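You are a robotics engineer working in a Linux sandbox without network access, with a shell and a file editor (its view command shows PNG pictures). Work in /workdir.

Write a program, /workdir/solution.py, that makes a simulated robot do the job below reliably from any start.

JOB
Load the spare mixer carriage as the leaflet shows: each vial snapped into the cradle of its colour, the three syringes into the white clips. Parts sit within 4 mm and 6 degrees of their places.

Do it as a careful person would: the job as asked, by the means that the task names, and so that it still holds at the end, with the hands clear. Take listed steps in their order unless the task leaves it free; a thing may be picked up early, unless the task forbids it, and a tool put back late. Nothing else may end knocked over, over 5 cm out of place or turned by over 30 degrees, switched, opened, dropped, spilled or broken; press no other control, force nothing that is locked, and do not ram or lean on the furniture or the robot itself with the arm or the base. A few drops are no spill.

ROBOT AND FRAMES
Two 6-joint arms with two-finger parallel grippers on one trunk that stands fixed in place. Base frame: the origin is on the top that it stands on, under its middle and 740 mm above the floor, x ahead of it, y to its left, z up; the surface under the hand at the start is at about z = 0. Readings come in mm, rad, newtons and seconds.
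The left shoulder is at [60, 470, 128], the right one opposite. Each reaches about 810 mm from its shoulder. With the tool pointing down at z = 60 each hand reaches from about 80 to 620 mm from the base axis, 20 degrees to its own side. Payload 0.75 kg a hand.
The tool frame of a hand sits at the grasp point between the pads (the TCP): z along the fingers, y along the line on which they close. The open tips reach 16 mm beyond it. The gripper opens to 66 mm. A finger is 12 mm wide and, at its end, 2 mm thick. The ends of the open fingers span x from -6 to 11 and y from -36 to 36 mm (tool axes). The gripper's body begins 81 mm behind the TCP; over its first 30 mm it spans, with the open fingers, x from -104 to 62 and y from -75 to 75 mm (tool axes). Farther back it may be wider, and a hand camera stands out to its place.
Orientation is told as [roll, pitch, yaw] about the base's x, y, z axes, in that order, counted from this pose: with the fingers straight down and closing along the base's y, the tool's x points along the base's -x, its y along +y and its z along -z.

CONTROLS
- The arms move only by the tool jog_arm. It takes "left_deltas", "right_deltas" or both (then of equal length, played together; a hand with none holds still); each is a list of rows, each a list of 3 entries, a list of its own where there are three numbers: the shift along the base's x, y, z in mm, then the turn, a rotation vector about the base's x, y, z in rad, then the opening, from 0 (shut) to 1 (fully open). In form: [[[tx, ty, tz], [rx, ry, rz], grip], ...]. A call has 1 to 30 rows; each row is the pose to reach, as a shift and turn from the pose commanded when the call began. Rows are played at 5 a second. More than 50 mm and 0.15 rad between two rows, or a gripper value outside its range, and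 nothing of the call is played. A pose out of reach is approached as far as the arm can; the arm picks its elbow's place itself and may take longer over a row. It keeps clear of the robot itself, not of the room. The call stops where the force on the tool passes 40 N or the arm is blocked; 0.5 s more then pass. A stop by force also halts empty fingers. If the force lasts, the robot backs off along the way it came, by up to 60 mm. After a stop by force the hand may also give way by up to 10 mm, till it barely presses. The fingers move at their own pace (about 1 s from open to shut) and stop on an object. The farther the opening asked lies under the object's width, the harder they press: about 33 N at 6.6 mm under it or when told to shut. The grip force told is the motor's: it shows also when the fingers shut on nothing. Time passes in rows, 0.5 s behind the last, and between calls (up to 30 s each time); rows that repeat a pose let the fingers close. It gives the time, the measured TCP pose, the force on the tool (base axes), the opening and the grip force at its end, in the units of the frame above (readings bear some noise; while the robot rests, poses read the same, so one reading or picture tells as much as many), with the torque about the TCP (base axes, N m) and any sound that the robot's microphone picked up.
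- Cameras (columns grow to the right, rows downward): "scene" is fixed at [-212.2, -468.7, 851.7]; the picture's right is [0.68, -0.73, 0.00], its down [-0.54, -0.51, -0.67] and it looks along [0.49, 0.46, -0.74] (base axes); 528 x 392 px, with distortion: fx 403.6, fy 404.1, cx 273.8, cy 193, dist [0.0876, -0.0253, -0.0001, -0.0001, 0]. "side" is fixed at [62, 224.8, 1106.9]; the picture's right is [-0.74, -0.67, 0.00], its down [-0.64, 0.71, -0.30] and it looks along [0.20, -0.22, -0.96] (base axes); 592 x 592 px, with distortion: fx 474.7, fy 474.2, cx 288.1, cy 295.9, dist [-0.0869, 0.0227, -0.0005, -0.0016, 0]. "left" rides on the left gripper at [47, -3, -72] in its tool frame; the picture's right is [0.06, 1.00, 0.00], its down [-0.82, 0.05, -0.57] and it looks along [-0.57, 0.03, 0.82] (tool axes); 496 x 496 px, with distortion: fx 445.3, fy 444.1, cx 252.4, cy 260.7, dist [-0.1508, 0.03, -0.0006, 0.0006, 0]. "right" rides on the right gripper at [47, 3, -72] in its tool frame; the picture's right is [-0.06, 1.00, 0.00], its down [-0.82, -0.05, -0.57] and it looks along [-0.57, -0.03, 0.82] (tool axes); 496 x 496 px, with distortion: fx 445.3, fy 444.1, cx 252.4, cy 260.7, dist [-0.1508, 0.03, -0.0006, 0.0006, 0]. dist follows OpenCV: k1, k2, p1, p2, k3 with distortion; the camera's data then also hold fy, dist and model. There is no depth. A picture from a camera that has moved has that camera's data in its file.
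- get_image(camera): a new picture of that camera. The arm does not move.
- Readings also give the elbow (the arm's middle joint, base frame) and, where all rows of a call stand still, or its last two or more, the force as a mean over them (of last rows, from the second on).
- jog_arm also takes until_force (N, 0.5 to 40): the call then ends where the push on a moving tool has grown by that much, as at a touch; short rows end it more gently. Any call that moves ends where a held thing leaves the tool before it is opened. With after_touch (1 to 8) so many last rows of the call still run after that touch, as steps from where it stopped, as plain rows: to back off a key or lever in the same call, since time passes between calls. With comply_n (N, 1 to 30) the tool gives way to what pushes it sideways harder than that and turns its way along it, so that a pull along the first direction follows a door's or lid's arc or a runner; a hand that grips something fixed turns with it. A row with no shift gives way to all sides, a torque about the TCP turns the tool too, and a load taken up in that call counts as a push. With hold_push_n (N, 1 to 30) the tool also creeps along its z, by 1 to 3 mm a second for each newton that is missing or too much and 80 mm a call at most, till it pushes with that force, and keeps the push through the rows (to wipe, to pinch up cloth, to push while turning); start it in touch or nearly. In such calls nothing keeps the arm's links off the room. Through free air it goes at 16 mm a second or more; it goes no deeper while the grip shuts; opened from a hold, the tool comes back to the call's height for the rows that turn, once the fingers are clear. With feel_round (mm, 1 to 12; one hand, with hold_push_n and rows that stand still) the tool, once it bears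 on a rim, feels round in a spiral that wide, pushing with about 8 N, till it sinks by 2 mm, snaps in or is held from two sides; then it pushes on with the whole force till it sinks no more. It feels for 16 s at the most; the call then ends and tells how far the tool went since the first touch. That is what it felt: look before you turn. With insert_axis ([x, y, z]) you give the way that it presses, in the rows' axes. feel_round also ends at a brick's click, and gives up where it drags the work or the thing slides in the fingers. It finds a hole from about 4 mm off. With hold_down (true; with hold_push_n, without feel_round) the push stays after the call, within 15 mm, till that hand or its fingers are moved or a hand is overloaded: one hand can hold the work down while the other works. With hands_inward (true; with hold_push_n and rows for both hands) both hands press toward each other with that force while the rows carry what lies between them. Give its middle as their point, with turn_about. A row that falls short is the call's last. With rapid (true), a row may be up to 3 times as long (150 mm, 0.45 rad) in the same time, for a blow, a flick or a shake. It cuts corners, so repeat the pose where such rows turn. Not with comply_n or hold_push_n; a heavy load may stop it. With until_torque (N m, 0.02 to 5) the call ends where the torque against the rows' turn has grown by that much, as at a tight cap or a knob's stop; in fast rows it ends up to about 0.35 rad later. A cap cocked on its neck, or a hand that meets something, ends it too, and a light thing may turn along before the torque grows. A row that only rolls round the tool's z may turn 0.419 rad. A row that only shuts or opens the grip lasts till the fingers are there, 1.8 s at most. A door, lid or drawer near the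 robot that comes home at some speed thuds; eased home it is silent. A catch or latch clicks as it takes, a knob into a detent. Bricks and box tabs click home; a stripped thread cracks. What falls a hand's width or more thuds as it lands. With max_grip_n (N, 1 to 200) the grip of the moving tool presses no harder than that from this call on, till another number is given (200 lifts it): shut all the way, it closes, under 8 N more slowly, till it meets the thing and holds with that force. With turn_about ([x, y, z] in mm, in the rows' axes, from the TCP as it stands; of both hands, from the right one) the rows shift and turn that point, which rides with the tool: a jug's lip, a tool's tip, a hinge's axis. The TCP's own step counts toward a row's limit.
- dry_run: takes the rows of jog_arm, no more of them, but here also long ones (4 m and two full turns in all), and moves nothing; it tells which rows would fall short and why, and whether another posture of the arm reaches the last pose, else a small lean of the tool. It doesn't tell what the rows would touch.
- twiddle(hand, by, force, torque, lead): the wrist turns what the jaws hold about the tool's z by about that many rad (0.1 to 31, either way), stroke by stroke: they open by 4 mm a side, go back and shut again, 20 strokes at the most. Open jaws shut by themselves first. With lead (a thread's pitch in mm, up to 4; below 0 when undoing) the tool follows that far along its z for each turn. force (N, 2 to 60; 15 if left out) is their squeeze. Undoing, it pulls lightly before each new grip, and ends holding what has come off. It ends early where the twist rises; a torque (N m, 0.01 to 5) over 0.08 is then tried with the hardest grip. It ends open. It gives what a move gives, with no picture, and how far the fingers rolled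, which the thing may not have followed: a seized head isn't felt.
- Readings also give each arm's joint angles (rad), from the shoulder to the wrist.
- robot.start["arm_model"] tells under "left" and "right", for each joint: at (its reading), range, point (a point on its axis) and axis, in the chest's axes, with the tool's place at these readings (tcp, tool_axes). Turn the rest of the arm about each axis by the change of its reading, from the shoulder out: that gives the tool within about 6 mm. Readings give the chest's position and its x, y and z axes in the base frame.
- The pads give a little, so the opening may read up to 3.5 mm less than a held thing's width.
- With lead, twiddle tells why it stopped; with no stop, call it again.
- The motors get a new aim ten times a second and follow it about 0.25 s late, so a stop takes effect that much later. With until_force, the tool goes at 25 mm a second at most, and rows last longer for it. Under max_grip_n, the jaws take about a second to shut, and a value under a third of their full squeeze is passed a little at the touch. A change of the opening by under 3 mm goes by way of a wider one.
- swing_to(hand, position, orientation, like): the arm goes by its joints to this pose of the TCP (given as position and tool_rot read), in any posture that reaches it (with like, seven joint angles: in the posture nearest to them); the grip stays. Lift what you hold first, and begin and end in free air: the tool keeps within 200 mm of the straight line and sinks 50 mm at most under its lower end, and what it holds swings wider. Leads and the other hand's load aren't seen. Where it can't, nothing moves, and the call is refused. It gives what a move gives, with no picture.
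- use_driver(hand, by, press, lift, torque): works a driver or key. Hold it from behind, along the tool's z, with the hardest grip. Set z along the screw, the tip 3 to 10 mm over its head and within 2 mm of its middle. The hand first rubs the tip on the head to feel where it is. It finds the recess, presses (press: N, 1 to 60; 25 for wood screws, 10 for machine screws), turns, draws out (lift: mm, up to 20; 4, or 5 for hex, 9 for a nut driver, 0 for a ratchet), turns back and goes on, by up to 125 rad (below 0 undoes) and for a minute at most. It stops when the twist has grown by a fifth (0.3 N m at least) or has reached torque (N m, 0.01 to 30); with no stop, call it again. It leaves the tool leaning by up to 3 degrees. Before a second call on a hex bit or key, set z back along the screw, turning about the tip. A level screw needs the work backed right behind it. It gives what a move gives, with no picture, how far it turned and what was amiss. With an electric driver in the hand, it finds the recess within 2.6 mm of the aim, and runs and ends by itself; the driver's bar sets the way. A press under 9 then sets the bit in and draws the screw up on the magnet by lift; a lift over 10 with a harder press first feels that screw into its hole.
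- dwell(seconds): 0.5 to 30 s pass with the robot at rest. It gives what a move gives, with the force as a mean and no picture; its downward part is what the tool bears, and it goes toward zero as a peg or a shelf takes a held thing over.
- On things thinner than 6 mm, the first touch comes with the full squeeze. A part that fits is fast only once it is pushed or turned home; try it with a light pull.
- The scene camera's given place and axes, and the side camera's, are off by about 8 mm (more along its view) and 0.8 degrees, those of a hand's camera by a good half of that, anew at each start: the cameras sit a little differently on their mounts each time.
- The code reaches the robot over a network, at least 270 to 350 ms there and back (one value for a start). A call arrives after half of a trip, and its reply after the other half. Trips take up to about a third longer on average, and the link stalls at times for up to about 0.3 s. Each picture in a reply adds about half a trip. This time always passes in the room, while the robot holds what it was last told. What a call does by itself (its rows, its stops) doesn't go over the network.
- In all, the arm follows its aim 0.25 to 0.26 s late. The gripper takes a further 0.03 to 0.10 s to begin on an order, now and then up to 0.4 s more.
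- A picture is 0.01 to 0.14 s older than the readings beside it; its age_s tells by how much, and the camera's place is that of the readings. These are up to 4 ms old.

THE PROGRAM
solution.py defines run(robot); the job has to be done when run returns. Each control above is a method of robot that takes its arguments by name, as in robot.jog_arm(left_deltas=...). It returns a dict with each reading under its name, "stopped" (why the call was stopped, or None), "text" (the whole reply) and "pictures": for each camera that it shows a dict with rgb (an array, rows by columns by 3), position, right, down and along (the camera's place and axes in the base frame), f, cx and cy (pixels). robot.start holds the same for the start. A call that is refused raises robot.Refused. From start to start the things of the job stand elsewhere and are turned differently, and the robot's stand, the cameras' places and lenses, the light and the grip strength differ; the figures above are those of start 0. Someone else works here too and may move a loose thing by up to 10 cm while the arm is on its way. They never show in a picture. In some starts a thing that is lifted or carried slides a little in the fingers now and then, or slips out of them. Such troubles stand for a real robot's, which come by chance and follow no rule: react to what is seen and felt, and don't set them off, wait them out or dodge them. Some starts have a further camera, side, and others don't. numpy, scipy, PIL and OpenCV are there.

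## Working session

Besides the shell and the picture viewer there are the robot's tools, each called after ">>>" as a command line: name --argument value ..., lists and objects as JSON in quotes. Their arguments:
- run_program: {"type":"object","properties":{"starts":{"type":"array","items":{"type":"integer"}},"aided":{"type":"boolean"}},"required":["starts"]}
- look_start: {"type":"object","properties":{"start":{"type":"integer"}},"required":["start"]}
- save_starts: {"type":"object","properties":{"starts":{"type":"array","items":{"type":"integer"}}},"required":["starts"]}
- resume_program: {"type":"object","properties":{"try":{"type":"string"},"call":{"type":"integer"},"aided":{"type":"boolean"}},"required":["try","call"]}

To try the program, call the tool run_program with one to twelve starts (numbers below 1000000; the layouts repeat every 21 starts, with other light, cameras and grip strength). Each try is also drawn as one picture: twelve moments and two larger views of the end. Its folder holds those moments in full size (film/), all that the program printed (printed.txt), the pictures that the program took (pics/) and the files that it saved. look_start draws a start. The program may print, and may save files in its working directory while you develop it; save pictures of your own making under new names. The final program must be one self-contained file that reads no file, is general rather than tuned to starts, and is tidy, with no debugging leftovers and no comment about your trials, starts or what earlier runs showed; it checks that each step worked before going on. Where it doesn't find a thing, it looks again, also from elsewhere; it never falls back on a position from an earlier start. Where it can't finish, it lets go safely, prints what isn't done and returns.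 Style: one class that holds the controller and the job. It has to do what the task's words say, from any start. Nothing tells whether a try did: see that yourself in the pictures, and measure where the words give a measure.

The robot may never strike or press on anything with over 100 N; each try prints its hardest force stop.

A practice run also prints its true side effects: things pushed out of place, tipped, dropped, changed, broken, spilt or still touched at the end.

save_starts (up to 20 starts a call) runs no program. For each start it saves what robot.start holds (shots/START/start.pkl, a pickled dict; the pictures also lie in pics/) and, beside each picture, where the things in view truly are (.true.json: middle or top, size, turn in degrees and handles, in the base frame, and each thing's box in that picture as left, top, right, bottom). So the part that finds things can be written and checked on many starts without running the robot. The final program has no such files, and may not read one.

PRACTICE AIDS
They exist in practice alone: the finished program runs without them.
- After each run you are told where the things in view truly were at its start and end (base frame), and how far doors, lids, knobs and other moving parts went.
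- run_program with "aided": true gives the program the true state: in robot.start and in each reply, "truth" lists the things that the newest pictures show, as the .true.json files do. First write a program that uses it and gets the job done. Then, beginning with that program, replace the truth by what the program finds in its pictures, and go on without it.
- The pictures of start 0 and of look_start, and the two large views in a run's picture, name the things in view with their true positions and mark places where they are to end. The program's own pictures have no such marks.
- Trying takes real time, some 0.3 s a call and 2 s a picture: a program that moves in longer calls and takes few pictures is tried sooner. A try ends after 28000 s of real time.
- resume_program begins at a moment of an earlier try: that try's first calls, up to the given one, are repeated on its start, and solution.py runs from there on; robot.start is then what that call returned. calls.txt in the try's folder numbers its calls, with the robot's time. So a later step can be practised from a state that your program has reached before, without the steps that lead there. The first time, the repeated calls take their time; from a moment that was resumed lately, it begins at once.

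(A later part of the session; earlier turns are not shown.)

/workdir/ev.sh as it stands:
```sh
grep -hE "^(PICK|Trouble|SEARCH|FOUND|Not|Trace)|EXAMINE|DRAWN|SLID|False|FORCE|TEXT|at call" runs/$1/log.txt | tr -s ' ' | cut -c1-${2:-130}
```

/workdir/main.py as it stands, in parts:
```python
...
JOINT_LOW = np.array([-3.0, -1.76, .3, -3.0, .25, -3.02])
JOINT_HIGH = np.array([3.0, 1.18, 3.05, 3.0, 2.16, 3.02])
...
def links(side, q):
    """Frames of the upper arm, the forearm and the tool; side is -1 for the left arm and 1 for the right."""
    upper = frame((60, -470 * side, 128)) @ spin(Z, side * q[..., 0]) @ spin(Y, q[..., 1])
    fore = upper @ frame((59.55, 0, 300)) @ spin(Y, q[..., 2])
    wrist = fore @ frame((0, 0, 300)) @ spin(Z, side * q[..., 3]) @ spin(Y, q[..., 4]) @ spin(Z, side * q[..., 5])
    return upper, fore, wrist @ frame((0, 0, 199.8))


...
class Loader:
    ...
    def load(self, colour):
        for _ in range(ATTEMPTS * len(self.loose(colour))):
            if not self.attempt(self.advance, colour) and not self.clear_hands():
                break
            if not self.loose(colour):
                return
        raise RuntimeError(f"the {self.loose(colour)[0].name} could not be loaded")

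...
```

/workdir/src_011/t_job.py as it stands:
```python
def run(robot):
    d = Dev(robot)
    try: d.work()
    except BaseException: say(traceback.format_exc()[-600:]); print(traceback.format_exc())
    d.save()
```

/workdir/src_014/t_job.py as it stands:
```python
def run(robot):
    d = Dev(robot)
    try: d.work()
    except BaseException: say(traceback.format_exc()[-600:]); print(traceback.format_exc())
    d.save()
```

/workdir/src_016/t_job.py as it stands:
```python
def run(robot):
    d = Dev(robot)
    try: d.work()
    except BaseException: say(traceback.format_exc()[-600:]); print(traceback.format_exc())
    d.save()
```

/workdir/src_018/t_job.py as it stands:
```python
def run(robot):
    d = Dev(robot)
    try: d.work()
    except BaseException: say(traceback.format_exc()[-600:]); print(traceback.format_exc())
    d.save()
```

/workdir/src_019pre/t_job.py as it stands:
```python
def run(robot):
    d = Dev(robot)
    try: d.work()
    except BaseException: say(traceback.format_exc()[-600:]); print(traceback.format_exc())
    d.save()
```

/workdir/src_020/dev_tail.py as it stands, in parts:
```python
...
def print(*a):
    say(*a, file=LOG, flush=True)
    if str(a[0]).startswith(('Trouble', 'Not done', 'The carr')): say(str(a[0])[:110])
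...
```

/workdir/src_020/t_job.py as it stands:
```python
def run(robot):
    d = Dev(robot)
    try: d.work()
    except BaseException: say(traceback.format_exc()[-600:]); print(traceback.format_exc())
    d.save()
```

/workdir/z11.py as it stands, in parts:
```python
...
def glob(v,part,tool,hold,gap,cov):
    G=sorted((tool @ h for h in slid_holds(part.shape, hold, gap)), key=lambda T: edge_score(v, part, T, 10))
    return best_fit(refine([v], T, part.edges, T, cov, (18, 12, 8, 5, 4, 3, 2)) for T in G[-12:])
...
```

>>> run_program --starts '[20,28,31,32,37,38]'

```text
start 20: the program ran to its end; ended at 714 s after 315 calls; force stops 0; side effects: none; picture: runs/021_start20/film.png
truly, at the start (base frame, mm): green-capped vial middle [268.0, 620.0, 55.0], turned 163.0 degrees; yellow-capped vial middle [403.0, 343.0, 55.0], turned 55.0 degrees; red-capped vial middle [408.0, 87.0, 55.0], turned 87.0 degrees; blue-capped vial middle [405.0, 493.0, 55.0], turned 3.0 degrees; diluent syringe middle [312.0, -194.0, 9.0], turned -88.0 degrees; diluent syringe middle [242.0, -254.0, 9.0], turned -83.0 degrees; diluent syringe middle [314.0, -334.0, 9.0], turned -83.0 degrees; blue cradle right clip middle [316.0, 25.0, 82.0], turned to -0.0 degrees (shut 0.0, open 14.0); carriage second clip right jaw middle [253.0, -74.0, 68.0], turned to -0.0 degrees (shut 0.0, open 14.0); carriage third clip right jaw middle [253.0, -124.0, 68.0], turned to -0.0 degrees (shut 0.0, open 14.0); carriage first clip right jaw middle [253.0, -24.0, 68.0], turned to -0.0 degrees (shut 0.0, open 14.0); yellow cradle left clip middle [316.0, 233.0, 82.0], turned to -0.0 degrees (shut 0.0, open 14.0); yellow cradle right clip middle [316.0, 179.0, 82.0], turned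 to -0.0 degrees (shut 0.0, open 14.0); green cradle right clip middle [316.0, 256.0, 82.0], turned to -0.0 degrees (shut 0.0, open 14.0); blue cradle left clip middle [316.0, 79.0, 82.0], turned to -0.0 degrees (shut 0.0, open 14.0); red cradle left clip middle [316.0, 156.0, 82.0], turned to -0.0 degrees (shut 0.0, open 14.0)
truly, at the end (base frame, mm): green-capped vial middle [276.0, 283.0, 74.0], turned 90.0 degrees; yellow-capped vial middle [277.0, 206.0, 74.0], turned -90.0 degrees; red-capped vial middle [277.0, 129.0, 75.0], turned 90.0 degrees; blue-capped vial middle [276.0, 52.0, 75.0], turned -90.0 degrees; diluent syringe middle [285.0, -114.0, 71.0], turned -90.0 degrees; diluent syringe middle [284.0, -64.0, 71.0], turned -90.0 degrees; diluent syringe middle [284.0, -14.0, 71.0], turned -90.0 degrees; green cradle left clip middle [316.0, 310.0, 82.0], turned to -0.0 degrees (shut 0.0, open 14.0); green cradle right clip middle [316.0, 256.0, 82.0], turned to -0.0 degrees (shut 0.0, open 14.0); yellow cradle left clip middle [316.0, 233.0, 82.0], turned to -0.0 degrees (shut 0.0, open 14.0)
truly, parts that move: blue cradle right clip turns from 0 (shut) to 14 (open) degrees: -0 at the start, -0 to 3 on the way, -0 at the end; carriage second clip right jaw turns from 0 (shut) to 14 (open) degrees: -0 at the start, -0 to 1.3 on the way, -0 at the end; carriage third clip right jaw turns from 0 (shut) to 14 (open) degrees: -0 at the start, -0 to 0.1 on the way, -0 at the end; carriage first clip right jaw turns from 0 (shut) to 14 (open) degrees: -0 at the start, -0 to 0.4 on the way, -0 at the end; yellow cradle left clip turns from 0 (shut) to 14 (open) degrees: -0 at the start, -0 to 5.3 on the way, -0 at the end; yellow cradle right clip turns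 from 0 (shut) to 14 (open) degrees: -0 at the start, -0 to 3.6 on the way, -0 at the end; green cradle right clip turns from 0 (shut) to 14 (open) degrees: -0 at the start, -0 to 4.4 on the way, -0 at the end; blue cradle left clip turns from 0 (shut) to 14 (open) degrees: -0 at the start, -0 to 4.7 on the way, -0 at the end
The carriage is loaded.

start 28: the program ran to its end; ended at 778 s after 337 calls; force stops 0; side effects: none; picture: runs/021_start28/film.png
truly, at the start (base frame, mm): green-capped vial middle [161.0, 176.0, 55.0], turned -44.0 degrees; yellow-capped vial middle [336.0, 368.0, 55.0], turned -97.0 degrees; red-capped vial middle [476.0, 146.0, 55.0], turned 17.0 degrees; blue-capped vial middle [302.0, 442.0, 55.0], turned -108.0 degrees; diluent syringe middle [260.0, -278.0, 9.0], turned -75.0 degrees; diluent syringe middle [436.0, -313.0, 9.0], turned -112.0 degrees; diluent syringe middle [285.0, -410.0, 9.0], turned -77.0 degrees; carriage third clip right jaw middle [303.0, -224.0, 68.0], turned to -0.0 degrees (shut 0.0, open 14.0); carriage third clip left jaw middle [303.0, -204.0, 68.0], turned to -0.0 degrees (shut 0.0, open 14.0); carriage second clip right jaw middle [303.0, -174.0, 68.0], turned to -0.0 degrees (shut 0.0, open 14.0); carriage second clip left jaw middle [303.0, -154.0, 68.0], turned to -0.0 degrees (shut 0.0, open 14.0); carriage first clip right jaw middle [303.0, -124.0, 68.0], turned to -0.0 degrees (shut 0.0, open 14.0); carriage first clip left jaw middle [303.0, -104.0, 68.0], turned to -0.0 degrees (shut 0.0, open 14.0); blue cradle right clip middle [366.0, -75.0, 82.0], turned to -0.0 degrees (shut 0.0, open 14.0); blue cradle left clip middle [366.0, -21.0, 82.0], turned to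 -0.0 degrees (shut 0.0, open 14.0); red cradle right clip middle [366.0, 2.0, 82.0], turned to -0.0 degrees (shut 0.0, open 14.0)
truly, at the end (base frame, mm): green-capped vial middle [327.0, 183.0, 75.0], turned 90.0 degrees; yellow-capped vial middle [327.0, 106.0, 75.0], turned 90.0 degrees; red-capped vial middle [327.0, 29.0, 74.0], turned -90.0 degrees; blue-capped vial middle [326.0, -48.0, 74.0], turned 90.0 degrees; diluent syringe middle [335.0, -214.0, 71.0], turned -90.0 degrees; diluent syringe middle [335.0, -114.0, 71.0], turned -90.0 degrees; diluent syringe middle [334.0, -164.0, 71.0], turned -90.0 degrees; carriage third clip left jaw middle [303.0, -204.0, 68.0], turned to -0.0 degrees (shut 0.0, open 14.0); green cradle left clip middle [366.0, 210.0, 82.0], turned to -0.0 degrees (shut 0.0, open 14.0)
truly, parts that move: carriage third clip right jaw turns from 0 (shut) to 14 (open) degrees: -0 at the start, -0 to 1.9 on the way, -0 at the end; carriage third clip left jaw turns from 0 (shut) to 14 (open) degrees: -0 at the start, -0 to 1.9 on the way, -0 at the end; carriage second clip right jaw turns from 0 (shut) to 14 (open) degrees: -0 at the start, -0 to 1.1 on the way, -0 at the end; carriage second clip left jaw turns from 0 (shut) to 14 (open) degrees: -0 at the start, -0 to -0 on the way, -0 at the end; carriage first clip right jaw turns from 0 (shut) to 14 (open) degrees: -0 at the start, -0 to 2.9 on the way, -0 at the end; carriage first clip left jaw turns from 0 (shut) to 14 (open) degrees: -0 at the start, -0 to 0.6 on the way, -0 at the end; blue cradle right clip turns from 0 (shut) to 14 (open) degrees: -0 at the start, -0 to 5.7 on the way, -0 at the end; blue cradle left clip turns from 0 (shut) to 14 (open) degrees: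 -0 at the start, -0 to 6.2 on the way, -0 at the end
Trouble: the right arm does not reach that far
The carriage is loaded.

start 31: the program ran to its end; ended at 822 s after 369 calls; force stops 0; side effects: none; picture: runs/021_start31/film.png
truly, at the start (base frame, mm): green-capped vial middle [292.0, 203.0, 55.0], turned 154.0 degrees; yellow-capped vial middle [281.0, 325.0, 55.0], turned -72.0 degrees; red-capped vial middle [627.0, 312.0, 55.0], turned -136.0 degrees; blue-capped vial middle [374.0, 221.0, 55.0], turned 29.0 degrees; diluent syringe middle [313.0, -337.0, 9.0], turned -101.0 degrees; diluent syringe middle [449.0, -407.0, 9.0], turned -82.0 degrees; diluent syringe middle [387.0, -503.0, 9.0], turned -92.0 degrees; carriage first clip right jaw middle [353.0, -174.0, 68.0], turned to -0.0 degrees (shut 0.0, open 14.0); carriage first clip left jaw middle [353.0, -154.0, 68.0], turned to -0.0 degrees (shut 0.0, open 14.0); carriage second clip left jaw middle [353.0, -204.0, 68.0], turned to -0.0 degrees (shut 0.0, open 14.0); carriage second clip right jaw middle [353.0, -224.0, 68.0], turned to -0.0 degrees (shut 0.0, open 14.0); carriage third clip left jaw middle [353.0, -254.0, 68.0], turned to -0.0 degrees (shut 0.0, open 14.0); blue cradle right clip middle [416.0, -125.0, 82.0], turned to -0.0 degrees (shut 0.0, open 14.0); carriage third clip right jaw middle [353.0, -274.0, 68.0], turned to -0.0 degrees (shut 0.0, open 14.0); blue cradle left clip middle [416.0, -71.0, 82.0], turned to -0.0 degrees (shut 0.0, open 14.0); yellow cradle right clip middle [416.0, 29.0, 82.0], turned to -0.0 degrees (shut 0.0, open 14.0)
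truly, at the end (base frame, mm): green-capped vial middle [377.0, 133.0, 74.0], turned -90.0 degrees; yellow-capped vial middle [377.0, 56.0, 74.0], turned 90.0 degrees; red-capped vial middle [377.0, -21.0, 74.0], turned -90.0 degrees; blue-capped vial middle [376.0, -98.0, 74.0], turned -90.0 degrees; diluent syringe middle [384.0, -264.0, 71.0], turned -90.0 degrees; diluent syringe middle [386.0, -214.0, 71.0], turned -90.0 degrees; diluent syringe middle [385.0, -164.0, 71.0], turned -90.0 degrees; carriage third clip right jaw middle [353.0, -274.0, 68.0], turned to -0.0 degrees (shut 0.0, open 14.0); carriage second clip right jaw middle [353.0, -224.0, 68.0], turned to -0.0 degrees (shut 0.0, open 14.0); carriage second clip left jaw middle [353.0, -204.0, 68.0], turned to -0.0 degrees (shut 0.0, open 14.0)
truly, parts that move: carriage first clip right jaw turns from 0 (shut) to 14 (open) degrees: -0 at the start, -0 to 1 on the way, -0 at the end; carriage first clip left jaw turns from 0 (shut) to 14 (open) degrees: -0 at the start, -0 to 1.7 on the way, -0 at the end; carriage second clip left jaw turns from 0 (shut) to 14 (open) degrees: -0 at the start, -0 to 0.1 on the way, -0 at the end; carriage second clip right jaw turns from 0 (shut) to 14 (open) degrees: -0 at the start, -0 to 0.9 on the way, -0 at the end; carriage third clip left jaw turns from 0 (shut) to 14 (open) degrees: -0 at the start, -0 to 1.3 on the way, -0 at the end; blue cradle right clip turns from 0 (shut) to 14 (open) degrees: -0 at the start, -0 to 3.9 on the way, -0 at the end; carriage third clip right jaw turns from 0 (shut) to 14 (open) degrees: -0 at the start, -0 to 0.4 on the way, -0 at the end; blue cradle left clip turns from 0 (shut) to 14 (open) degrees: -0 at the start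, -0 to 3.2 on the way, -0 at the end
Trouble: the left arm does not reach that far
The carriage is loaded.

start 32: the program ran to its end; ended at 772 s after 343 calls; force stops 0; side effects: none; picture: runs/021_start32/film.png
truly, at the start (base frame, mm): green-capped vial middle [242.0, 335.0, 55.0], turned -110.0 degrees; yellow-capped vial middle [507.0, 197.0, 55.0], turned -96.0 degrees; red-capped vial middle [495.0, 75.0, 55.0], turned 23.0 degrees; blue-capped vial middle [278.0, -44.0, 55.0], turned 129.0 degrees; diluent syringe middle [348.0, -263.0, 9.0], turned -79.0 degrees; diluent syringe middle [331.0, -348.0, 9.0], turned -104.0 degrees; diluent syringe middle [374.0, -464.0, 9.0], turned -83.0 degrees; carriage second clip right jaw middle [353.0, -174.0, 68.0], turned to -0.0 degrees (shut 0.0, open 14.0); carriage second clip left jaw middle [353.0, -154.0, 68.0], turned to -0.0 degrees (shut 0.0, open 14.0); carriage third clip left jaw middle [353.0, -204.0, 68.0], turned to -0.0 degrees (shut 0.0, open 14.0); carriage first clip right jaw middle [353.0, -124.0, 68.0], turned to -0.0 degrees (shut 0.0, open 14.0); carriage third clip right jaw middle [353.0, -224.0, 68.0], turned to -0.0 degrees (shut 0.0, open 14.0); carriage first clip left jaw middle [353.0, -104.0, 68.0], turned to -0.0 degrees (shut 0.0, open 14.0); blue cradle right clip middle [416.0, -75.0, 82.0], turned to -0.0 degrees (shut 0.0, open 14.0); blue cradle left clip middle [416.0, -21.0, 82.0], turned to -0.0 degrees (shut 0.0, open 14.0); red cradle right clip middle [416.0, 2.0, 82.0], turned to -0.0 degrees (shut 0.0, open 14.0)
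truly, at the end (base frame, mm): green-capped vial middle [377.0, 183.0, 75.0], turned 90.0 degrees; yellow-capped vial middle [377.0, 106.0, 74.0], turned -90.0 degrees; red-capped vial middle [377.0, 29.0, 74.0], turned -90.0 degrees; blue-capped vial middle [377.0, -48.0, 74.0], turned -90.0 degrees; diluent syringe middle [385.0, -214.0, 71.0], turned -90.0 degrees; diluent syringe middle [384.0, -114.0, 71.0], turned -90.0 degrees; diluent syringe middle [384.0, -164.0, 71.0], turned -90.0 degrees; carriage third clip right jaw middle [353.0, -224.0, 68.0], turned to -0.0 degrees (shut 0.0, open 14.0); carriage third clip left jaw middle [353.0, -204.0, 68.0], turned to -0.0 degrees (shut 0.0, open 14.0); green cradle left clip middle [416.0, 210.0, 82.0], turned to -0.0 degrees (shut 0.0, open 14.0)
truly, parts that move: carriage second clip right jaw turns from 0 (shut) to 14 (open) degrees: -0 at the start, -0 to 0.3 on the way, -0 at the end; carriage second clip left jaw turns from 0 (shut) to 14 (open) degrees: -0 at the start, -0 to 0.7 on the way, -0 at the end; carriage third clip left jaw turns from 0 (shut) to 14 (open) degrees: -0 at the start, -0 to 0.8 on the way, -0 at the end; carriage first clip right jaw turns from 0 (shut) to 14 (open) degrees: -0 at the start, -0 to 0.9 on the way, -0 at the end; carriage third clip right jaw turns from 0 (shut) to 14 (open) degrees: -0 at the start, -0 to 0.2 on the way, -0 at the end; carriage first clip left jaw turns from 0 (shut) to 14 (open) degrees: -0 at the start, -0 to 2.5 on the way, -0 at the end; blue cradle right clip turns from 0 (shut) to 14 (open) degrees: -0 at the start, -0 to 8.6 on the way, -0 at the end; blue cradle left clip turns from 0 (shut) to 14 (open) degrees: -0 at the start, -0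 to 3.5 on the way, -0 at the end
The carriage is loaded.

start 37: the program ran to its end; ended at 695 s after 313 calls; force stops 0; side effects: none; picture: runs/021_start37/film.png
truly, at the start (base frame, mm): green-capped vial middle [494.0, 186.0, 55.0], turned -143.0 degrees; yellow-capped vial middle [205.0, -1.0, 55.0], turned -99.0 degrees; red-capped vial middle [292.0, 225.0, 55.0], turned -141.0 degrees; blue-capped vial middle [212.0, 101.0, 55.0], turned 116.0 degrees; diluent syringe middle [209.0, -368.0, 9.0], turned -110.0 degrees; diluent syringe middle [433.0, -444.0, 9.0], turned -113.0 degrees; diluent syringe middle [254.0, -472.0, 9.0], turned -95.0 degrees; yellow cradle left clip middle [366.0, 33.0, 82.0], turned to -0.0 degrees (shut 0.0, open 14.0); green cradle right clip middle [366.0, 56.0, 82.0], turned to -0.0 degrees (shut 0.0, open 14.0); carriage second clip right jaw middle [303.0, -274.0, 68.0], turned to -0.0 degrees (shut 0.0, open 14.0); carriage third clip left jaw middle [303.0, -304.0, 68.0], turned to -0.0 degrees (shut 0.0, open 14.0); carriage second clip left jaw middle [303.0, -254.0, 68.0], turned to -0.0 degrees (shut 0.0, open 14.0); carriage third clip right jaw middle [303.0, -324.0, 68.0], turned to -0.0 degrees (shut 0.0, open 14.0); yellow cradle right clip middle [366.0, -21.0, 82.0], turned to -0.0 degrees (shut 0.0, open 14.0); green cradle left clip middle [366.0, 110.0, 82.0], turned to -0.0 degrees (shut 0.0, open 14.0); carriage first clip right jaw middle [303.0, -224.0, 68.0], turned to -0.0 degrees (shut 0.0, open 14.0)
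truly, at the end (base frame, mm): green-capped vial middle [327.0, 83.0, 75.0], turned 90.0 degrees; yellow-capped vial middle [327.0, 6.0, 74.0], turned 90.0 degrees; red-capped vial middle [327.0, -71.0, 74.0], turned 90.0 degrees; blue-capped vial middle [327.0, -148.0, 75.0], turned -90.0 degrees; diluent syringe middle [335.0, -264.0, 71.0], turned -90.0 degrees; diluent syringe middle [334.0, -214.0, 71.0], turned -90.0 degrees; diluent syringe middle [335.0, -314.0, 71.0], turned -90.0 degrees; carriage third clip right jaw middle [303.0, -324.0, 68.0], turned to -0.0 degrees (shut 0.0, open 14.0); carriage third clip left jaw middle [303.0, -304.0, 68.0], turned to -0.0 degrees (shut 0.0, open 14.0); carriage second clip right jaw middle [303.0, -274.0, 68.0], turned to -0.0 degrees (shut 0.0, open 14.0); carriage second clip left jaw middle [303.0, -254.0, 68.0], turned to -0.0 degrees (shut 0.0, open 14.0); carriage first clip right jaw middle [303.0, -224.0, 68.0], turned to -0.0 degrees (shut 0.0, open 14.0); carriage first clip left jaw middle [303.0, -204.0, 68.0], turned to -0.0 degrees (shut 0.0, open 14.0)
truly, parts that move: yellow cradle left clip turns from 0 (shut) to 14 (open) degrees: -0 at the start, -0 to 3.8 on the way, -0 at the end; green cradle right clip turns from 0 (shut) to 14 (open) degrees: -0 at the start, -0 to 3.7 on the way, -0 at the end; carriage second clip right jaw turns from 0 (shut) to 14 (open) degrees: -0 at the start, -0 to -0 on the way, -0 at the end; carriage third clip left jaw turns from 0 (shut) to 14 (open) degrees: -0 at the start, -0 to 1.7 on the way, -0 at the end; carriage second clip left jaw turns from 0 (shut) to 14 (open) degrees: -0 at the start, -0 to 1.9 on the way, -0 at the end; carriage third clip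 right jaw turns from 0 (shut) to 14 (open) degrees: -0 at the start, -0 to 0.9 on the way, -0 at the end; yellow cradle right clip turns from 0 (shut) to 14 (open) degrees: -0 at the start, -0 to 5.7 on the way, -0 at the end; green cradle left clip turns from 0 (shut) to 14 (open) degrees: -0 at the start, -0 to 4.4 on the way, -0 at the end
The carriage is loaded.

start 38: the program ran to its end; ended at 856 s after 365 calls; force stops 0; side effects: none; picture: runs/021_start38/film.png
truly, at the start (base frame, mm): green-capped vial middle [428.0, 431.0, 55.0], turned 11.0 degrees; yellow-capped vial middle [500.0, 347.0, 55.0], turned -144.0 degrees; red-capped vial middle [204.0, 422.0, 55.0], turned 87.0 degrees; blue-capped vial middle [277.0, 128.0, 55.0], turned -140.0 degrees; diluent syringe middle [264.0, -151.0, 9.0], turned -117.0 degrees; diluent syringe middle [413.0, -295.0, 9.0], turned -102.0 degrees; diluent syringe middle [366.0, -416.0, 9.0], turned -102.0 degrees; carriage second clip left jaw middle [353.0, -104.0, 68.0], turned to -0.0 degrees (shut 0.0, open 14.0); carriage first clip right jaw middle [353.0, -74.0, 68.0], turned to -0.0 degrees (shut 0.0, open 14.0); carriage second clip right jaw middle [353.0, -124.0, 68.0], turned to -0.0 degrees (shut 0.0, open 14.0); carriage first clip left jaw middle [353.0, -54.0, 68.0], turned to -0.0 degrees (shut 0.0, open 14.0); carriage third clip left jaw middle [353.0, -154.0, 68.0], turned to -0.0 degrees (shut 0.0, open 14.0); blue cradle right clip middle [416.0, -25.0, 82.0], turned to -0.0 degrees (shut 0.0, open 14.0); carriage third clip right jaw middle [353.0, -174.0, 68.0], turned to -0.0 degrees (shut 0.0, open 14.0); blue cradle left clip middle [416.0, 29.0,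 82.0], turned to -0.0 degrees (shut 0.0, open 14.0); red cradle right clip middle [416.0, 52.0, 82.0], turned to -0.0 degrees (shut 0.0, open 14.0)
truly, at the end (base frame, mm): green-capped vial middle [377.0, 233.0, 75.0], turned -90.0 degrees; yellow-capped vial middle [377.0, 156.0, 74.0], turned 90.0 degrees; red-capped vial middle [377.0, 79.0, 74.0], turned 90.0 degrees; blue-capped vial middle [376.0, 2.0, 74.0], turned 90.0 degrees; diluent syringe middle [384.0, -164.0, 71.0], turned -90.0 degrees; diluent syringe middle [385.0, -114.0, 71.0], turned -90.0 degrees; diluent syringe middle [384.0, -64.0, 71.0], turned -90.0 degrees; green cradle left clip middle [416.0, 260.0, 82.0], turned to -0.0 degrees (shut 0.0, open 14.0)
truly, parts that move: carriage second clip left jaw turns from 0 (shut) to 14 (open) degrees: -0 at the start, -0 to 1.2 on the way, -0 at the end; carriage first clip right jaw turns from 0 (shut) to 14 (open) degrees: -0 at the start, -0 to 0.9 on the way, -0 at the end; carriage second clip right jaw turns from 0 (shut) to 14 (open) degrees: -0 at the start, -0 to 0.6 on the way, -0 at the end; carriage first clip left jaw turns from 0 (shut) to 14 (open) degrees: -0 at the start, -0 to 3.1 on the way, -0 at the end; carriage third clip left jaw turns from 0 (shut) to 14 (open) degrees: -0 at the start, -0 to 1.9 on the way, -0 at the end; blue cradle right clip turns from 0 (shut) to 14 (open) degrees: -0 at the start, -0 to 3.9 on the way, -0 at the end; carriage third clip right jaw turns from 0 (shut) to 14 (open) degrees: -0 at the start, -0 to 0.4 on the way, -0 at the end; blue cradle left clip turns from 0 (shut) to 14 (open) degrees: -0 at the start, -0 to 2.9 on the way, -0 at the end
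The carriage is loaded.
```

View /workdir/runs/021_start28/film.png

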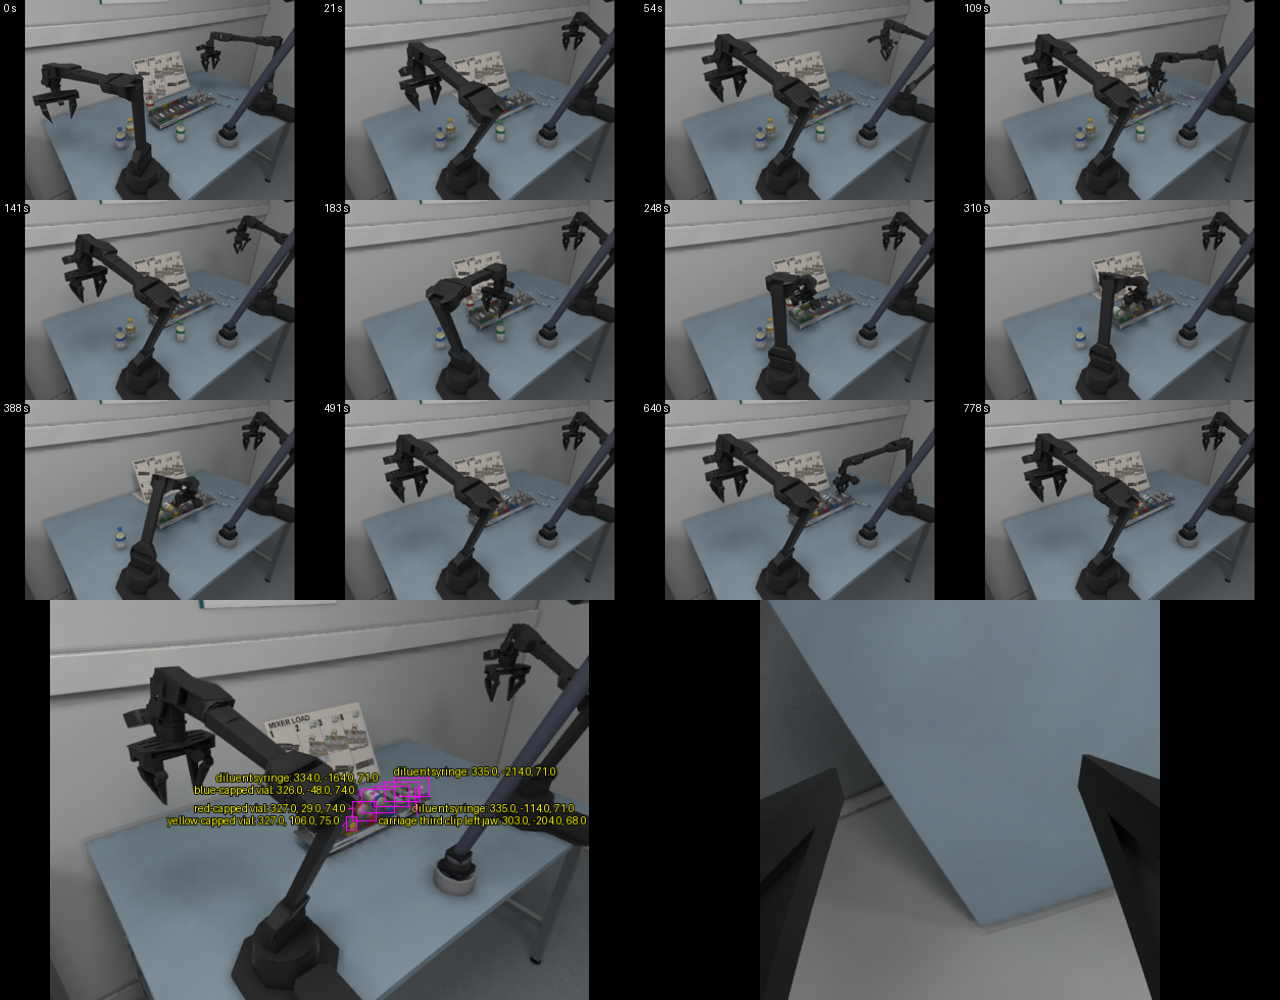

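```bash
cd /workdir; grep -l "does not reach" runs/*/printed.txt; for r in $(grep -l "does not reach" runs/01[5-8]*/log.txt); do echo $r; grep -B7 "does not reach" $r | cut -c1-140 | head -12; done; ./mk.sh t_job.py
```

```text
runs/011_start3/printed.txt
runs/013_start7/printed.txt
runs/018_start19/printed.txt
runs/021_start28/printed.txt
runs/021_start31/printed.txt
runs/018_start19/log.txt
    485 right to [ 427. -340.   74.] err [-1.6 -0.3 -0.7] F [-0.9, 0.9, -0.1] gap 9.5 t 1172.5
  shot 136 call 486 right [ 425. -340.   74.] gap 9.5
  hold True sh 0.42 pt 0.31 su 86 [-0.1  0.5  0.   0.5  0.3 -4.4] SLID seat 160.9
    487 right to [ 427. -339.   35.] err [ 0.1 -0.2  0.8] F [-2.9, -1.8, 0.0] gap 9.5 t 1177.2
  shot 137 call 488 right [ 427. -340.   36.] gap 9.5
  hold True sh 0.41 pt 0.36 su 85 [-0.4  1.1 -0.6  0.4  0.  13.3] SLID seat 167.2
  at call 488 shot 138 [array([ 427., -340.,   36.])]
Trouble: the right arm does not reach that far
--
    549 right to [ 423. -341.   85.] err [ 0.4 -1.9  0.6] F [-0.6, -0.4, -0.2] gap 40.0 t 1334.0
  shot 152 call 550 right [ 423. -343.   86.] gap 40.0
  resight syringe True sh 0.52 pt 0.66 su 206 moved [ 0.5  1.3  1.  -1.3 -0.1 -5.2]
```

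>>> run_program --starts '[28,31]'

```text
start 28: the program ran to its end; ended at 783 s after 346 calls; force stops 0; side effects: none; picture: runs/022_start28/film.png
truly, at the start (base frame, mm): green-capped vial middle [161.0, 176.0, 55.0], turned -44.0 degrees; yellow-capped vial middle [336.0, 368.0, 55.0], turned -97.0 degrees; red-capped vial middle [476.0, 146.0, 55.0], turned 17.0 degrees; blue-capped vial middle [302.0, 442.0, 55.0], turned -108.0 degrees; diluent syringe middle [260.0, -278.0, 9.0], turned -75.0 degrees; diluent syringe middle [436.0, -313.0, 9.0], turned -112.0 degrees; diluent syringe middle [285.0, -410.0, 9.0], turned -77.0 degrees; carriage third clip right jaw middle [303.0, -224.0, 68.0], turned to -0.0 degrees (shut 0.0, open 14.0); carriage third clip left jaw middle [303.0, -204.0, 68.0], turned to -0.0 degrees (shut 0.0, open 14.0); carriage second clip right jaw middle [303.0, -174.0, 68.0], turned to -0.0 degrees (shut 0.0, open 14.0); carriage second clip left jaw middle [303.0, -154.0, 68.0], turned to -0.0 degrees (shut 0.0, open 14.0); carriage first clip right jaw middle [303.0, -124.0, 68.0], turned to -0.0 degrees (shut 0.0, open 14.0); carriage first clip left jaw middle [303.0, -104.0, 68.0], turned to -0.0 degrees (shut 0.0, open 14.0); blue cradle right clip middle [366.0, -75.0, 82.0], turned to -0.0 degrees (shut 0.0, open 14.0); blue cradle left clip middle [366.0, -21.0, 82.0], turned to -0.0 degrees (shut 0.0, open 14.0); red cradle right clip middle [366.0, 2.0, 82.0], turned to -0.0 degrees (shut 0.0, open 14.0)
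truly, at the end (base frame, mm): green-capped vial middle [327.0, 183.0, 75.0], turned 90.0 degrees; yellow-capped vial middle [327.0, 106.0, 74.0], turned 90.0 degrees; red-capped vial middle [327.0, 29.0, 74.0], turned -90.0 degrees; blue-capped vial middle [327.0, -48.0, 74.0], turned 90.0 degrees; diluent syringe middle [335.0, -214.0, 71.0], turned -90.0 degrees; diluent syringe middle [336.0, -114.0, 71.0], turned -90.0 degrees; diluent syringe middle [336.0, -164.0, 71.0], turned -90.0 degrees; carriage third clip left jaw middle [303.0, -204.0, 68.0], turned to -0.0 degrees (shut 0.0, open 14.0); green cradle left clip middle [366.0, 210.0, 82.0], turned to -0.0 degrees (shut 0.0, open 14.0)
truly, parts that move: carriage third clip right jaw turns from 0 (shut) to 14 (open) degrees: -0 at the start, -0 to 0.8 on the way, -0 at the end; carriage third clip left jaw turns from 0 (shut) to 14 (open) degrees: -0 at the start, -0 to 3.4 on the way, -0 at the end; carriage second clip right jaw turns from 0 (shut) to 14 (open) degrees: -0 at the start, -0 to 1.6 on the way, -0 at the end; carriage second clip left jaw turns from 0 (shut) to 14 (open) degrees: -0 at the start, -0 to 1.4 on the way, -0 at the end; carriage first clip right jaw turns from 0 (shut) to 14 (open) degrees: -0 at the start, -0 to 1.7 on the way, -0 at the end; carriage first clip left jaw turns from 0 (shut) to 14 (open) degrees: -0 at the start, -0 to 0.3 on the way, -0 at the end; blue cradle right clip turns from 0 (shut) to 14 (open) degrees: -0 at the start, -0 to 2.9 on the way, -0 at the end; blue cradle left clip turns from 0 (shut) to 14 (open) degrees: -0 at the start, -0 to 6.1 on the way, -0 at the end
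The carriage is loaded.

start 31: the program ran to its end; ended at 870 s after 380 calls; force stops 0; side effects: none; picture: runs/022_start31/film.png
truly, at the start (base frame, mm): green-capped vial middle [292.0, 203.0, 55.0], turned 154.0 degrees; yellow-capped vial middle [281.0, 325.0, 55.0], turned -72.0 degrees; red-capped vial middle [627.0, 312.0, 55.0], turned -136.0 degrees; blue-capped vial middle [374.0, 221.0, 55.0], turned 29.0 degrees; diluent syringe middle [313.0, -337.0, 9.0], turned -101.0 degrees; diluent syringe middle [449.0, -407.0, 9.0], turned -82.0 degrees; diluent syringe middle [387.0, -503.0, 9.0], turned -92.0 degrees; carriage first clip right jaw middle [353.0, -174.0, 68.0], turned to -0.0 degrees (shut 0.0, open 14.0); carriage first clip left jaw middle [353.0, -154.0, 68.0], turned to -0.0 degrees (shut 0.0, open 14.0); carriage second clip left jaw middle [353.0, -204.0, 68.0], turned to -0.0 degrees (shut 0.0, open 14.0); carriage second clip right jaw middle [353.0, -224.0, 68.0], turned to -0.0 degrees (shut 0.0, open 14.0); carriage third clip left jaw middle [353.0, -254.0, 68.0], turned to -0.0 degrees (shut 0.0, open 14.0); blue cradle right clip middle [416.0, -125.0, 82.0], turned to -0.0 degrees (shut 0.0, open 14.0); carriage third clip right jaw middle [353.0, -274.0, 68.0], turned to -0.0 degrees (shut 0.0, open 14.0); blue cradle left clip middle [416.0, -71.0, 82.0], turned to -0.0 degrees (shut 0.0, open 14.0); yellow cradle right clip middle [416.0, 29.0, 82.0], turned to -0.0 degrees (shut 0.0, open 14.0)
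truly, at the end (base frame, mm): green-capped vial middle [376.0, 133.0, 74.0], turned -90.0 degrees; yellow-capped vial middle [377.0, 56.0, 74.0], turned 90.0 degrees; red-capped vial middle [377.0, -21.0, 74.0], turned -90.0 degrees; blue-capped vial middle [377.0, -98.0, 74.0], turned -90.0 degrees; diluent syringe middle [386.0, -264.0, 71.0], turned -90.0 degrees; diluent syringe middle [385.0, -214.0, 71.0], turned -90.0 degrees; diluent syringe middle [384.0, -164.0, 71.0], turned -90.0 degrees; carriage third clip right jaw middle [353.0, -274.0, 68.0], turned to -0.0 degrees (shut 0.0, open 14.0); carriage second clip right jaw middle [353.0, -224.0, 68.0], turned to -0.0 degrees (shut 0.0, open 14.0); carriage second clip left jaw middle [353.0, -204.0, 68.0], turned to -0.0 degrees (shut 0.0, open 14.0)
truly, parts that move: carriage first clip right jaw turns from 0 (shut) to 14 (open) degrees: -0 at the start, -0 to 2.5 on the way, -0 at the end; carriage first clip left jaw turns from 0 (shut) to 14 (open) degrees: -0 at the start, -0 to 2.9 on the way, -0 at the end; carriage second clip left jaw turns from 0 (shut) to 14 (open) degrees: -0 at the start, -0 to 2.2 on the way, -0 at the end; carriage second clip right jaw turns from 0 (shut) to 14 (open) degrees: -0 at the start, -0 to 0.4 on the way, -0 at the end; carriage third clip left jaw turns from 0 (shut) to 14 (open) degrees: -0 at the start, -0 to 0.6 on the way, -0 at the end; blue cradle right clip turns from 0 (shut) to 14 (open) degrees: -0 at the start, -0 to 6.4 on the way, -0 at the end; carriage third clip right jaw turns from 0 (shut) to 14 (open) degrees: -0 at the start, -0 to 0.4 on the way, -0 at the end; blue cradle left clip turns from 0 (shut) to 14 (open) degrees: -0 at the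 start, -0 to 4.1 on the way, -0 at the end
Trouble: the left arm does not reach that far
Trouble: the blue vial has slid too far in the fingers
The carriage is loaded.
```

```bash
cd /workdir; cp main.py solution.py; ./ev.sh 022_start28; echo; ./ev.sh 022_start31; grep -B10 -A3 "does not reach" runs/022_start31/log.txt | cut -c1-150;  grep -B14 -A3 "slid too far" runs/022_start31/log.txt | cut -c1-150; cat > t3.py <<'E'
from dv import *
import os
for r in sorted(glob.glob('runs/01[56]_*')+glob.glob('runs/022_*')):
    try: d=pickle.load(open(r+'/log.pkl','rb'))
    except Exception: continue
    off={'left':d['arms'][0]['offsets'],'right':d['arms'][1]['offsets']}
    out=[]
    for k,(name,q0,g,q,free) in enumerate(d['moves']):
        t=g+off[name]; lo=np.minimum(g,t)-JOINT_LOW; hi=JOINT_HIGH-np.maximum(g,t)
        z=links(-1 if name=='left' else 1,t)[2][2,3]
        m=np.r_[lo,hi]
        if m.min()<.05 and z<125: out.append('%s%d%s:%.3f'%(name[0],m.argmin()%6,'lh'[m.argmin()//6],m.min()))
    print(os.path.basename(r),*out)
E
python3 t3.py
```

```text
PICK green vial [161. 179. 55.] left seat 0 28 open 66.0 score -1 -2 call 71 shot 32
PICK yellow vial [337. 369. 55.] left seat 0 28 open 66.0 score -4 -5 call 109 shot 41
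 FORCE 128 [-7.0, 4.8, 19.2]
 hold True sh 0.58 pt 0.59 su 124 [ 1.9 0.2 1.1 -0.7 17.9 0.1] SLID seat 13.9
PICK red vial [475. 147. 55.] left seat 0 28 open 66.0 score -1 -2 call 153 shot 51
 hold True sh 0.54 pt 0.59 su 115 [ 0. 0.1 -0.1 -0.3 18.1 0. ] SLID seat 14.4
PICK blue vial [302. 444. 55.] left seat 0 28 open 66.0 score -1 -2 call 201 shot 61
PICK syringe [ 435. -315. 8.] right seat 28 0 open 40.0 score -1 -2 call 240 shot 70
PICK syringe [ 283. -408. 8.] right seat 28 0 open 40.0 score -10 -11 call 270 shot 78
 hold True sh 0.49 pt 0.67 su 133 [-1.2 0.8 -1.8 1.3 0.5 3.3] SLID seat 52.2
PICK syringe [ 259. -276. 8.] right seat 28 28 open 40.0 score -12 -17 call 298 shot 85

PICK green vial [291. 207. 55.] left seat 0 28 open 66.0 score -4 -8 call 71 shot 32
 hold True sh 0.58 pt 0.78 su 147 [ 8.6 0. -1.7 0. 1.2 0. ] SLID seat 42.3
PICK yellow vial [279. 326. 55.] left seat 0 28 open 66.0 score -1 -2 call 103 shot 40
PICK red vial [624. 314. 55.] left seat 0 28 open 66.0 score -1 -2 call 135 shot 48
PICK blue vial [373. 224. 55.] left seat 0 35 open 66.0 score -3 -15 call 167 shot 55
 hold True sh 0.59 pt 0.66 su 135 [ 0.5 0. 0.2 0.4 17.1 -0.1] SLID seat 15.6
 at call 190 shot 60 [array([380., -97., 131.])]
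Trouble: the left arm does not reach that far
PICK blue vial [180. -99. 55.] right seat 0 28 open 66.0 score -1 -3 call 207 shot 65
 hold True sh 0.74 pt 0.80 su 92 [ -0.9 -0.2 -53.4 -0.2 0.2 0. ] SLID seat 71.3
 at call 217 shot 68 [array([379., -96., 127.])]
Trouble: the blue vial has slid too far in the fingers
PICK blue vial [ 179. -101. 55.] right seat 0 28 open 66.0 score -1 -2 call 233 shot 73
PICK syringe [ 390. -501. 8.] right seat 28 0 open 40.0 score -7 -8 call 271 shot 82
PICK syringe [ 452. -405. 8.] right seat 28 0 open 40.0 score -8 -9 call 305 shot 90
PICK syringe [ 317. -335. 8.] right seat 28 0 open 28.0 score -9 -20 call 333 shot 97
  hold True sh 0.60 pt 0.85 su 111 [-0.2  0.  -0.1 -0.1  0.4  0. ]  seat 36.2
    183 left to [376. -96. 105.] err [ 1.7 -0.5  4.2] F [0.1, -1.2, -0.9] gap 48.3 t 427.6
    184 left to [376. -96. 105.] err [ 2.2 -0.3  3.8] F [0.2, -2.3, 0.4] gap 48.3 t 429.6
    185 left to [376. -96.  88.] err [ 3.8 -1.3  9.7] F [2.8, -5.3, 4.3] gap 48.2 t 432.4
    186 left to [379. -96.  79.] err [ 0.4 -1.8 15.7] F [-3.3, 5.3, 2.7] gap 48.2 t 434.8
  press (0, 0, -8) [ 0.4 -1.6 15.5]
  shot 59 call 189 left [380. -97.  94.] gap 48.2
  hold True sh 0.59 pt 0.66 su 135 [ 0.5  0.   0.2  0.4 17.1 -0.1] SLID seat 15.6
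    190 left to [380. -97. 129.] err [ 0.2 -0.   1.9] F [-2.0, 5.4, -2.9] gap 48.2 t 442.9
  at call 190 shot 60 [array([380., -97., 131.])]
Trouble: the left arm does not reach that far
  shot 60 call 192 left [380. -97. 131.] gap 48.2
  hold True sh 0.56 pt 0.67 su 131 [ 0.3 -0.1  0.3 -0.  -0.3  0. ]  seat 52.1
    194 left to [181. -94.  97.] err [ 3.1 -0.9  2.4] F [0.5, -1.4, -0.7] gap 48.2 t 454.5
  resight syringe True sh 0.57 pt 0.83 su 228 moved [ 2.2 -0.3 -0.3 -0.   0.2 -0.5]
PICK blue vial [180. -99.  55.] right seat 0 28 open 66.0 score -1 -3 call 207 shot 65
    208 right to [ 138. -123.  101.] err [-0.5 -2.2 -0.8] F [0.4, -0.3, 0.4] gap 66.0 t 493.1
  shot 65 call 209 right [ 137. -125.  100.] gap 66.0
  resight blue vial True sh 0.82 pt 1.03 su 193 moved [-2.1 -1.5 -0.9 -0.1  0.4 -0. ]
    210 right to [ 158. -112.   72.] err [-0.2 -0.2  0. ] F [0.5, 0.0, -1.2] gap 66.0 t 496.1
  shot 66 call 211 right [ 158. -112.   72.] gap 66.0
  resight blue vial True sh 0.78 pt 0.99 su 211 moved [ 0.2  0.1 -0.2 -0.  -0.   0. ]
    212 right to [ 177. -101.   48.] err [-0.8  1.4  0.5] F [-1.4, 0.4, -0.3] gap 66.0 t 499.0
    214 right to [176. -99.  99.] err [0.3 0.7 2.7] F [-1.1, 0.3, 0.9] gap 19.9 t 504.0
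    216 right to [379. -96. 127.] err [ 0.4 -0.3  0.3] F [-0.8, 0.0, -1.1] gap 19.8 t 514.9
  shot 67 call 217 right [379. -96. 127.] gap 19.8
  hold True sh 0.74 pt 0.80 su 92 [ -0.9  -0.2 -53.4  -0.2   0.2   0. ] SLID seat 71.3
  at call 217 shot 68 [array([379., -96., 127.])]
Trouble: the blue vial has slid too far in the fingers
  shot 68 call 219 right [379. -97. 127.] gap 19.8
  hold True sh 0.73 pt 0.78 su 91 [ 0. -0.  0. -0. -0. -0.]  seat 71.2
    220 right to [379. -97. 129.] err [-0.3  0.  -1.4] F [0.7, 1.2, -2.0] gap 19.8 t 520.5
015_start29 r5l:0.035 r5l:0.041
015_start33
015_start34
015_start35 r2l:0.030
015_start36
015_start39
016_start21 r5l:0.004 r5l:0.010
016_start22
016_start23
016_start24 r5l:0.041 r5l:0.038 r5l:0.024 r5l:0.030
016_start26
016_start27 r5h:0.033 r5h:0.021 r5h:0.022 r5h:0.024 r5h:0.036 r5h:0.036 r5h:0.045 r5h:0.043
016_start30 l1h:0.023 l1h:0.047 r2l:0.036
016_start33
022_start28 r5l:0.003 r5l:0.017
022_start31 r5l:0.043 r5l:0.042 r5l:0.026 r5l:0.031
```

```bash
cd /workdir; cmp main.py solution.py && echo same; sed -n "$(grep -n 'PICK yellow' runs/022_start28/log.txt | cut -d: -f1),$(grep -n 'PICK blue' runs/022_start28/log.txt | cut -d: -f1)p" runs/022_start28/log.txt | grep -v "^  shot" | cut -c1-125 | sed -n '8,42p'; grep -n "  shot 4[5-8] \|  shot 5[4-8] " runs/022_start28/log.txt; echo; for r in runs/01[5-8]_* runs/022_*; do echo -n "$(basename $r):$(grep -cE 'SLID seat (9|1[0-9]|2[0-9])\.' $r/log.txt) "; done
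```

```text
same
    117 left to [336. 363.  99.] err [-0.   0.2 -1.1] F [0.0, -0.8, -2.8] gap 48.1 t 285.5
    119 left to [329. 106. 127.] err [-1.3  0.3  0.6] F [-0.9, 0.5, -1.2] gap 48.1 t 296.6
  hold True sh 0.77 pt 0.95 su 116 [-0.7 -0.2 -0.9  0.1 -0.1  0. ]  seat 51.6
    121 left to [324. 106. 111.] err [2.2 1.4 0.2] F [-0.7, -0.2, -2.1] gap 48.1 t 300.7
    122 left to [324. 106. 111.] err [-0. -1.  0.] F [-0.3, -1.0, -1.1] gap 48.1 t 302.2
  hold True sh 0.77 pt 0.96 su 116 [ 0. -0.  0. -0. -0.  0.]  seat 35.8
    124 left to [324. 106. 102.] err [ 1.1 -0.6  3.7] F [0.4, 0.9, 1.6] gap 48.1 t 305.2
    125 left to [324. 106. 102.] err [ 1.1 -0.3  3.7] F [-1.7, 1.7, 0.1] gap 48.1 t 306.7
    126 left to [324. 106.  85.] err [ 0.9 -2.   7.2] F [-0.8, 1.7, 3.3] gap 48.1 t 309.6
    127 left to [328. 106.  76.] err [-1.3 -3.2 13.6] F [-7.6, 5.9, 12.3] gap 48.1 t 312.1
   FORCE 128 [-7.0, 4.8, 19.2]
  press (0, 0, -8) [-1.3 -3.4 13.6]
  hold True sh 0.58 pt 0.59 su 124 [ 1.9  0.2  1.1 -0.7 17.9  0.1] SLID seat 13.9
    131 left to [327. 103. 128.] err [-1.   1.7 -2.4] F [0.6, 0.0, -1.9] gap 48.1 t 320.3
    132 left to [330. 106. 129.] err [ 0.7  0.5 -0.6] F [-0.2, 0.5, -1.9] gap 48.1 t 322.8
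  hold True sh 0.70 pt 0.77 su 138 [-1.5 -0.1 -1.5 -0.2  0.7 -0. ]  seat 51.0
    134 left to [325. 106. 113.] err [-0.4  1.1 -0.4] F [-1.3, 1.7, -2.1] gap 48.1 t 325.6
    135 left to [325. 106. 113.] err [-0.1 -0.7  0.5] F [-0.3, 0.0, -1.4] gap 48.1 t 327.1
  hold True sh 0.68 pt 0.77 su 134 [ 0.  0.  0.  0.  0. -0.]  seat 36.3
    137 left to [325. 106. 104.] err [ 1.3 -0.5  3.1] F [0.0, 0.6, 1.8] gap 48.1 t 330.1
    138 left to [325. 106. 104.] err [ 1.1 -0.1  3.1] F [-0.4, 1.1, 0.0] gap 48.1 t 331.6
    139 left to [325. 106.  87.] err [ 0.8 -0.9  7.3] F [-1.8, 2.6, 2.5] gap 48.1 t 334.5
    140 left to [329. 106.  78.] err [1.5 0.1 1.4] F [-0.1, 1.2, -1.6] gap 48.1 t 337.0
  press (0, 0, -8) [ 0.1  0.2 -1.2]
  hold True sh 0.67 pt 0.74 su 127 [-0.7 -0.  -0.2  0.7 -0.2 -0. ]  seat 3.7
    144 left to [334. 106.  77.] err [-2.3 -0.4 -0.4] F [-1.4, 1.5, -2.9] gap 48.1 t 343.1
  press (6, 0, -3) [-1.  -0.3 -0.5]
    148 left to [333. 106. 132.] err [-0.1 -0.9 -0.1] F [-0.6, 0.6, -1.0] gap 58.3 t 352.0
    149 left to [333. 106. 132.] err [ 0.5 -0.9  1.1] F [-1.6, 3.1, -1.2] gap 58.3 t 353.6
  resight yellow vial True sh 0.73 pt 0.97 su 227 moved [-0.2  0.3  1.1  0.1 -0.1  0. ] SEAT [ 0.1  0.6 -0.   0.2 -0.3 -0.1] 
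    152 left to [423. 197. 207.] err [0.6 2.  1.7] F [-2.2, 1.7, -1.4] gap 66.0 t 362.1
  resight red vial True sh 0.59 pt 0.73 su 182 moved [-0.5 -0.2 -1.4 -0.2  0.3  0. ]
PICK red vial [475. 147.  55.] left seat 0 28 open 66.0 score -1 -2 call 153 shot 51
    154 left to [500. 189. 101.] err [-0.7  1.7 -0.3] F [-2.3, 0.3, -0.1] gap 66.0 t 368.7
  resight red vial True sh 0.88 pt 1.08 su 191 moved [ 1.6  1.9 -5.5  0.1  0.3 -0. ]
168:  shot 45 call 130 left [327. 103.  90.] gap 48.1
172:  shot 46 call 133 left [331. 107. 129.] gap 48.1
176:  shot 47 call 136 left [325. 106. 113.] gap 48.1
183:  shot 48 call 143 left [329. 107.  76.] gap 48.1
211:  shot 54 call 169 left [327.  30. 111.] gap 48.0
218:  shot 55 call 176 left [328.  27.  91.] gap 48.0
222:  shot 56 call 179 left [333.  29. 130.] gap 48.0
227:  shot 57 call 183 left [328.  30. 114.] gap 48.0
234:  shot 58 call 190 left [331.  29.  78.] gap 48.1

015_start29:0 015_start33:0 015_start34:0 015_start35:0 015_start36:0 015_start39:0 016_start21:0 016_start22:1 016_start23:0 016_start24:1 016_start26:0 016_start27:0 016_start30:0 016_start33:0 017_start0:0 017_start1:0 017_start10:0 017_start3:0 017_start5:0 017_start7:0 018_start11:1 018_start16:0 018_start19:0 018_start2:0 018_start4:0 022_start28:2 022_start31:1 
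```

```bash
cd /workdir; grep -hE 'SLID seat (9|1[0-9]|2[0-9])\.' runs/01[3-8]_*/log.txt runs/022_*/log.txt | tr -s ' ' | cut -c1-100
```

```text
 hold True sh 0.62 pt 0.67 su 154 [ 1.9 -0.3 0.9 -0.2 18. 0. ] SLID seat 13.3
 hold True sh 0.59 pt 0.65 su 138 [ 0.5 0.1 -0.1 -0.5 18.8 0.1] SLID seat 14.6
 hold True sh 0.58 pt 0.61 su 110 [ 0.9 -0.1 -0.3 0.1 18.3 -0. ] SLID seat 15.3
 hold True sh 0.58 pt 0.59 su 124 [ 1.9 0.2 1.1 -0.7 17.9 0.1] SLID seat 13.9
 hold True sh 0.54 pt 0.59 su 115 [ 0. 0.1 -0.1 -0.3 18.1 0. ] SLID seat 14.4
 hold True sh 0.59 pt 0.66 su 135 [ 0.5 0. 0.2 0.4 17.1 -0.1] SLID seat 15.6
```

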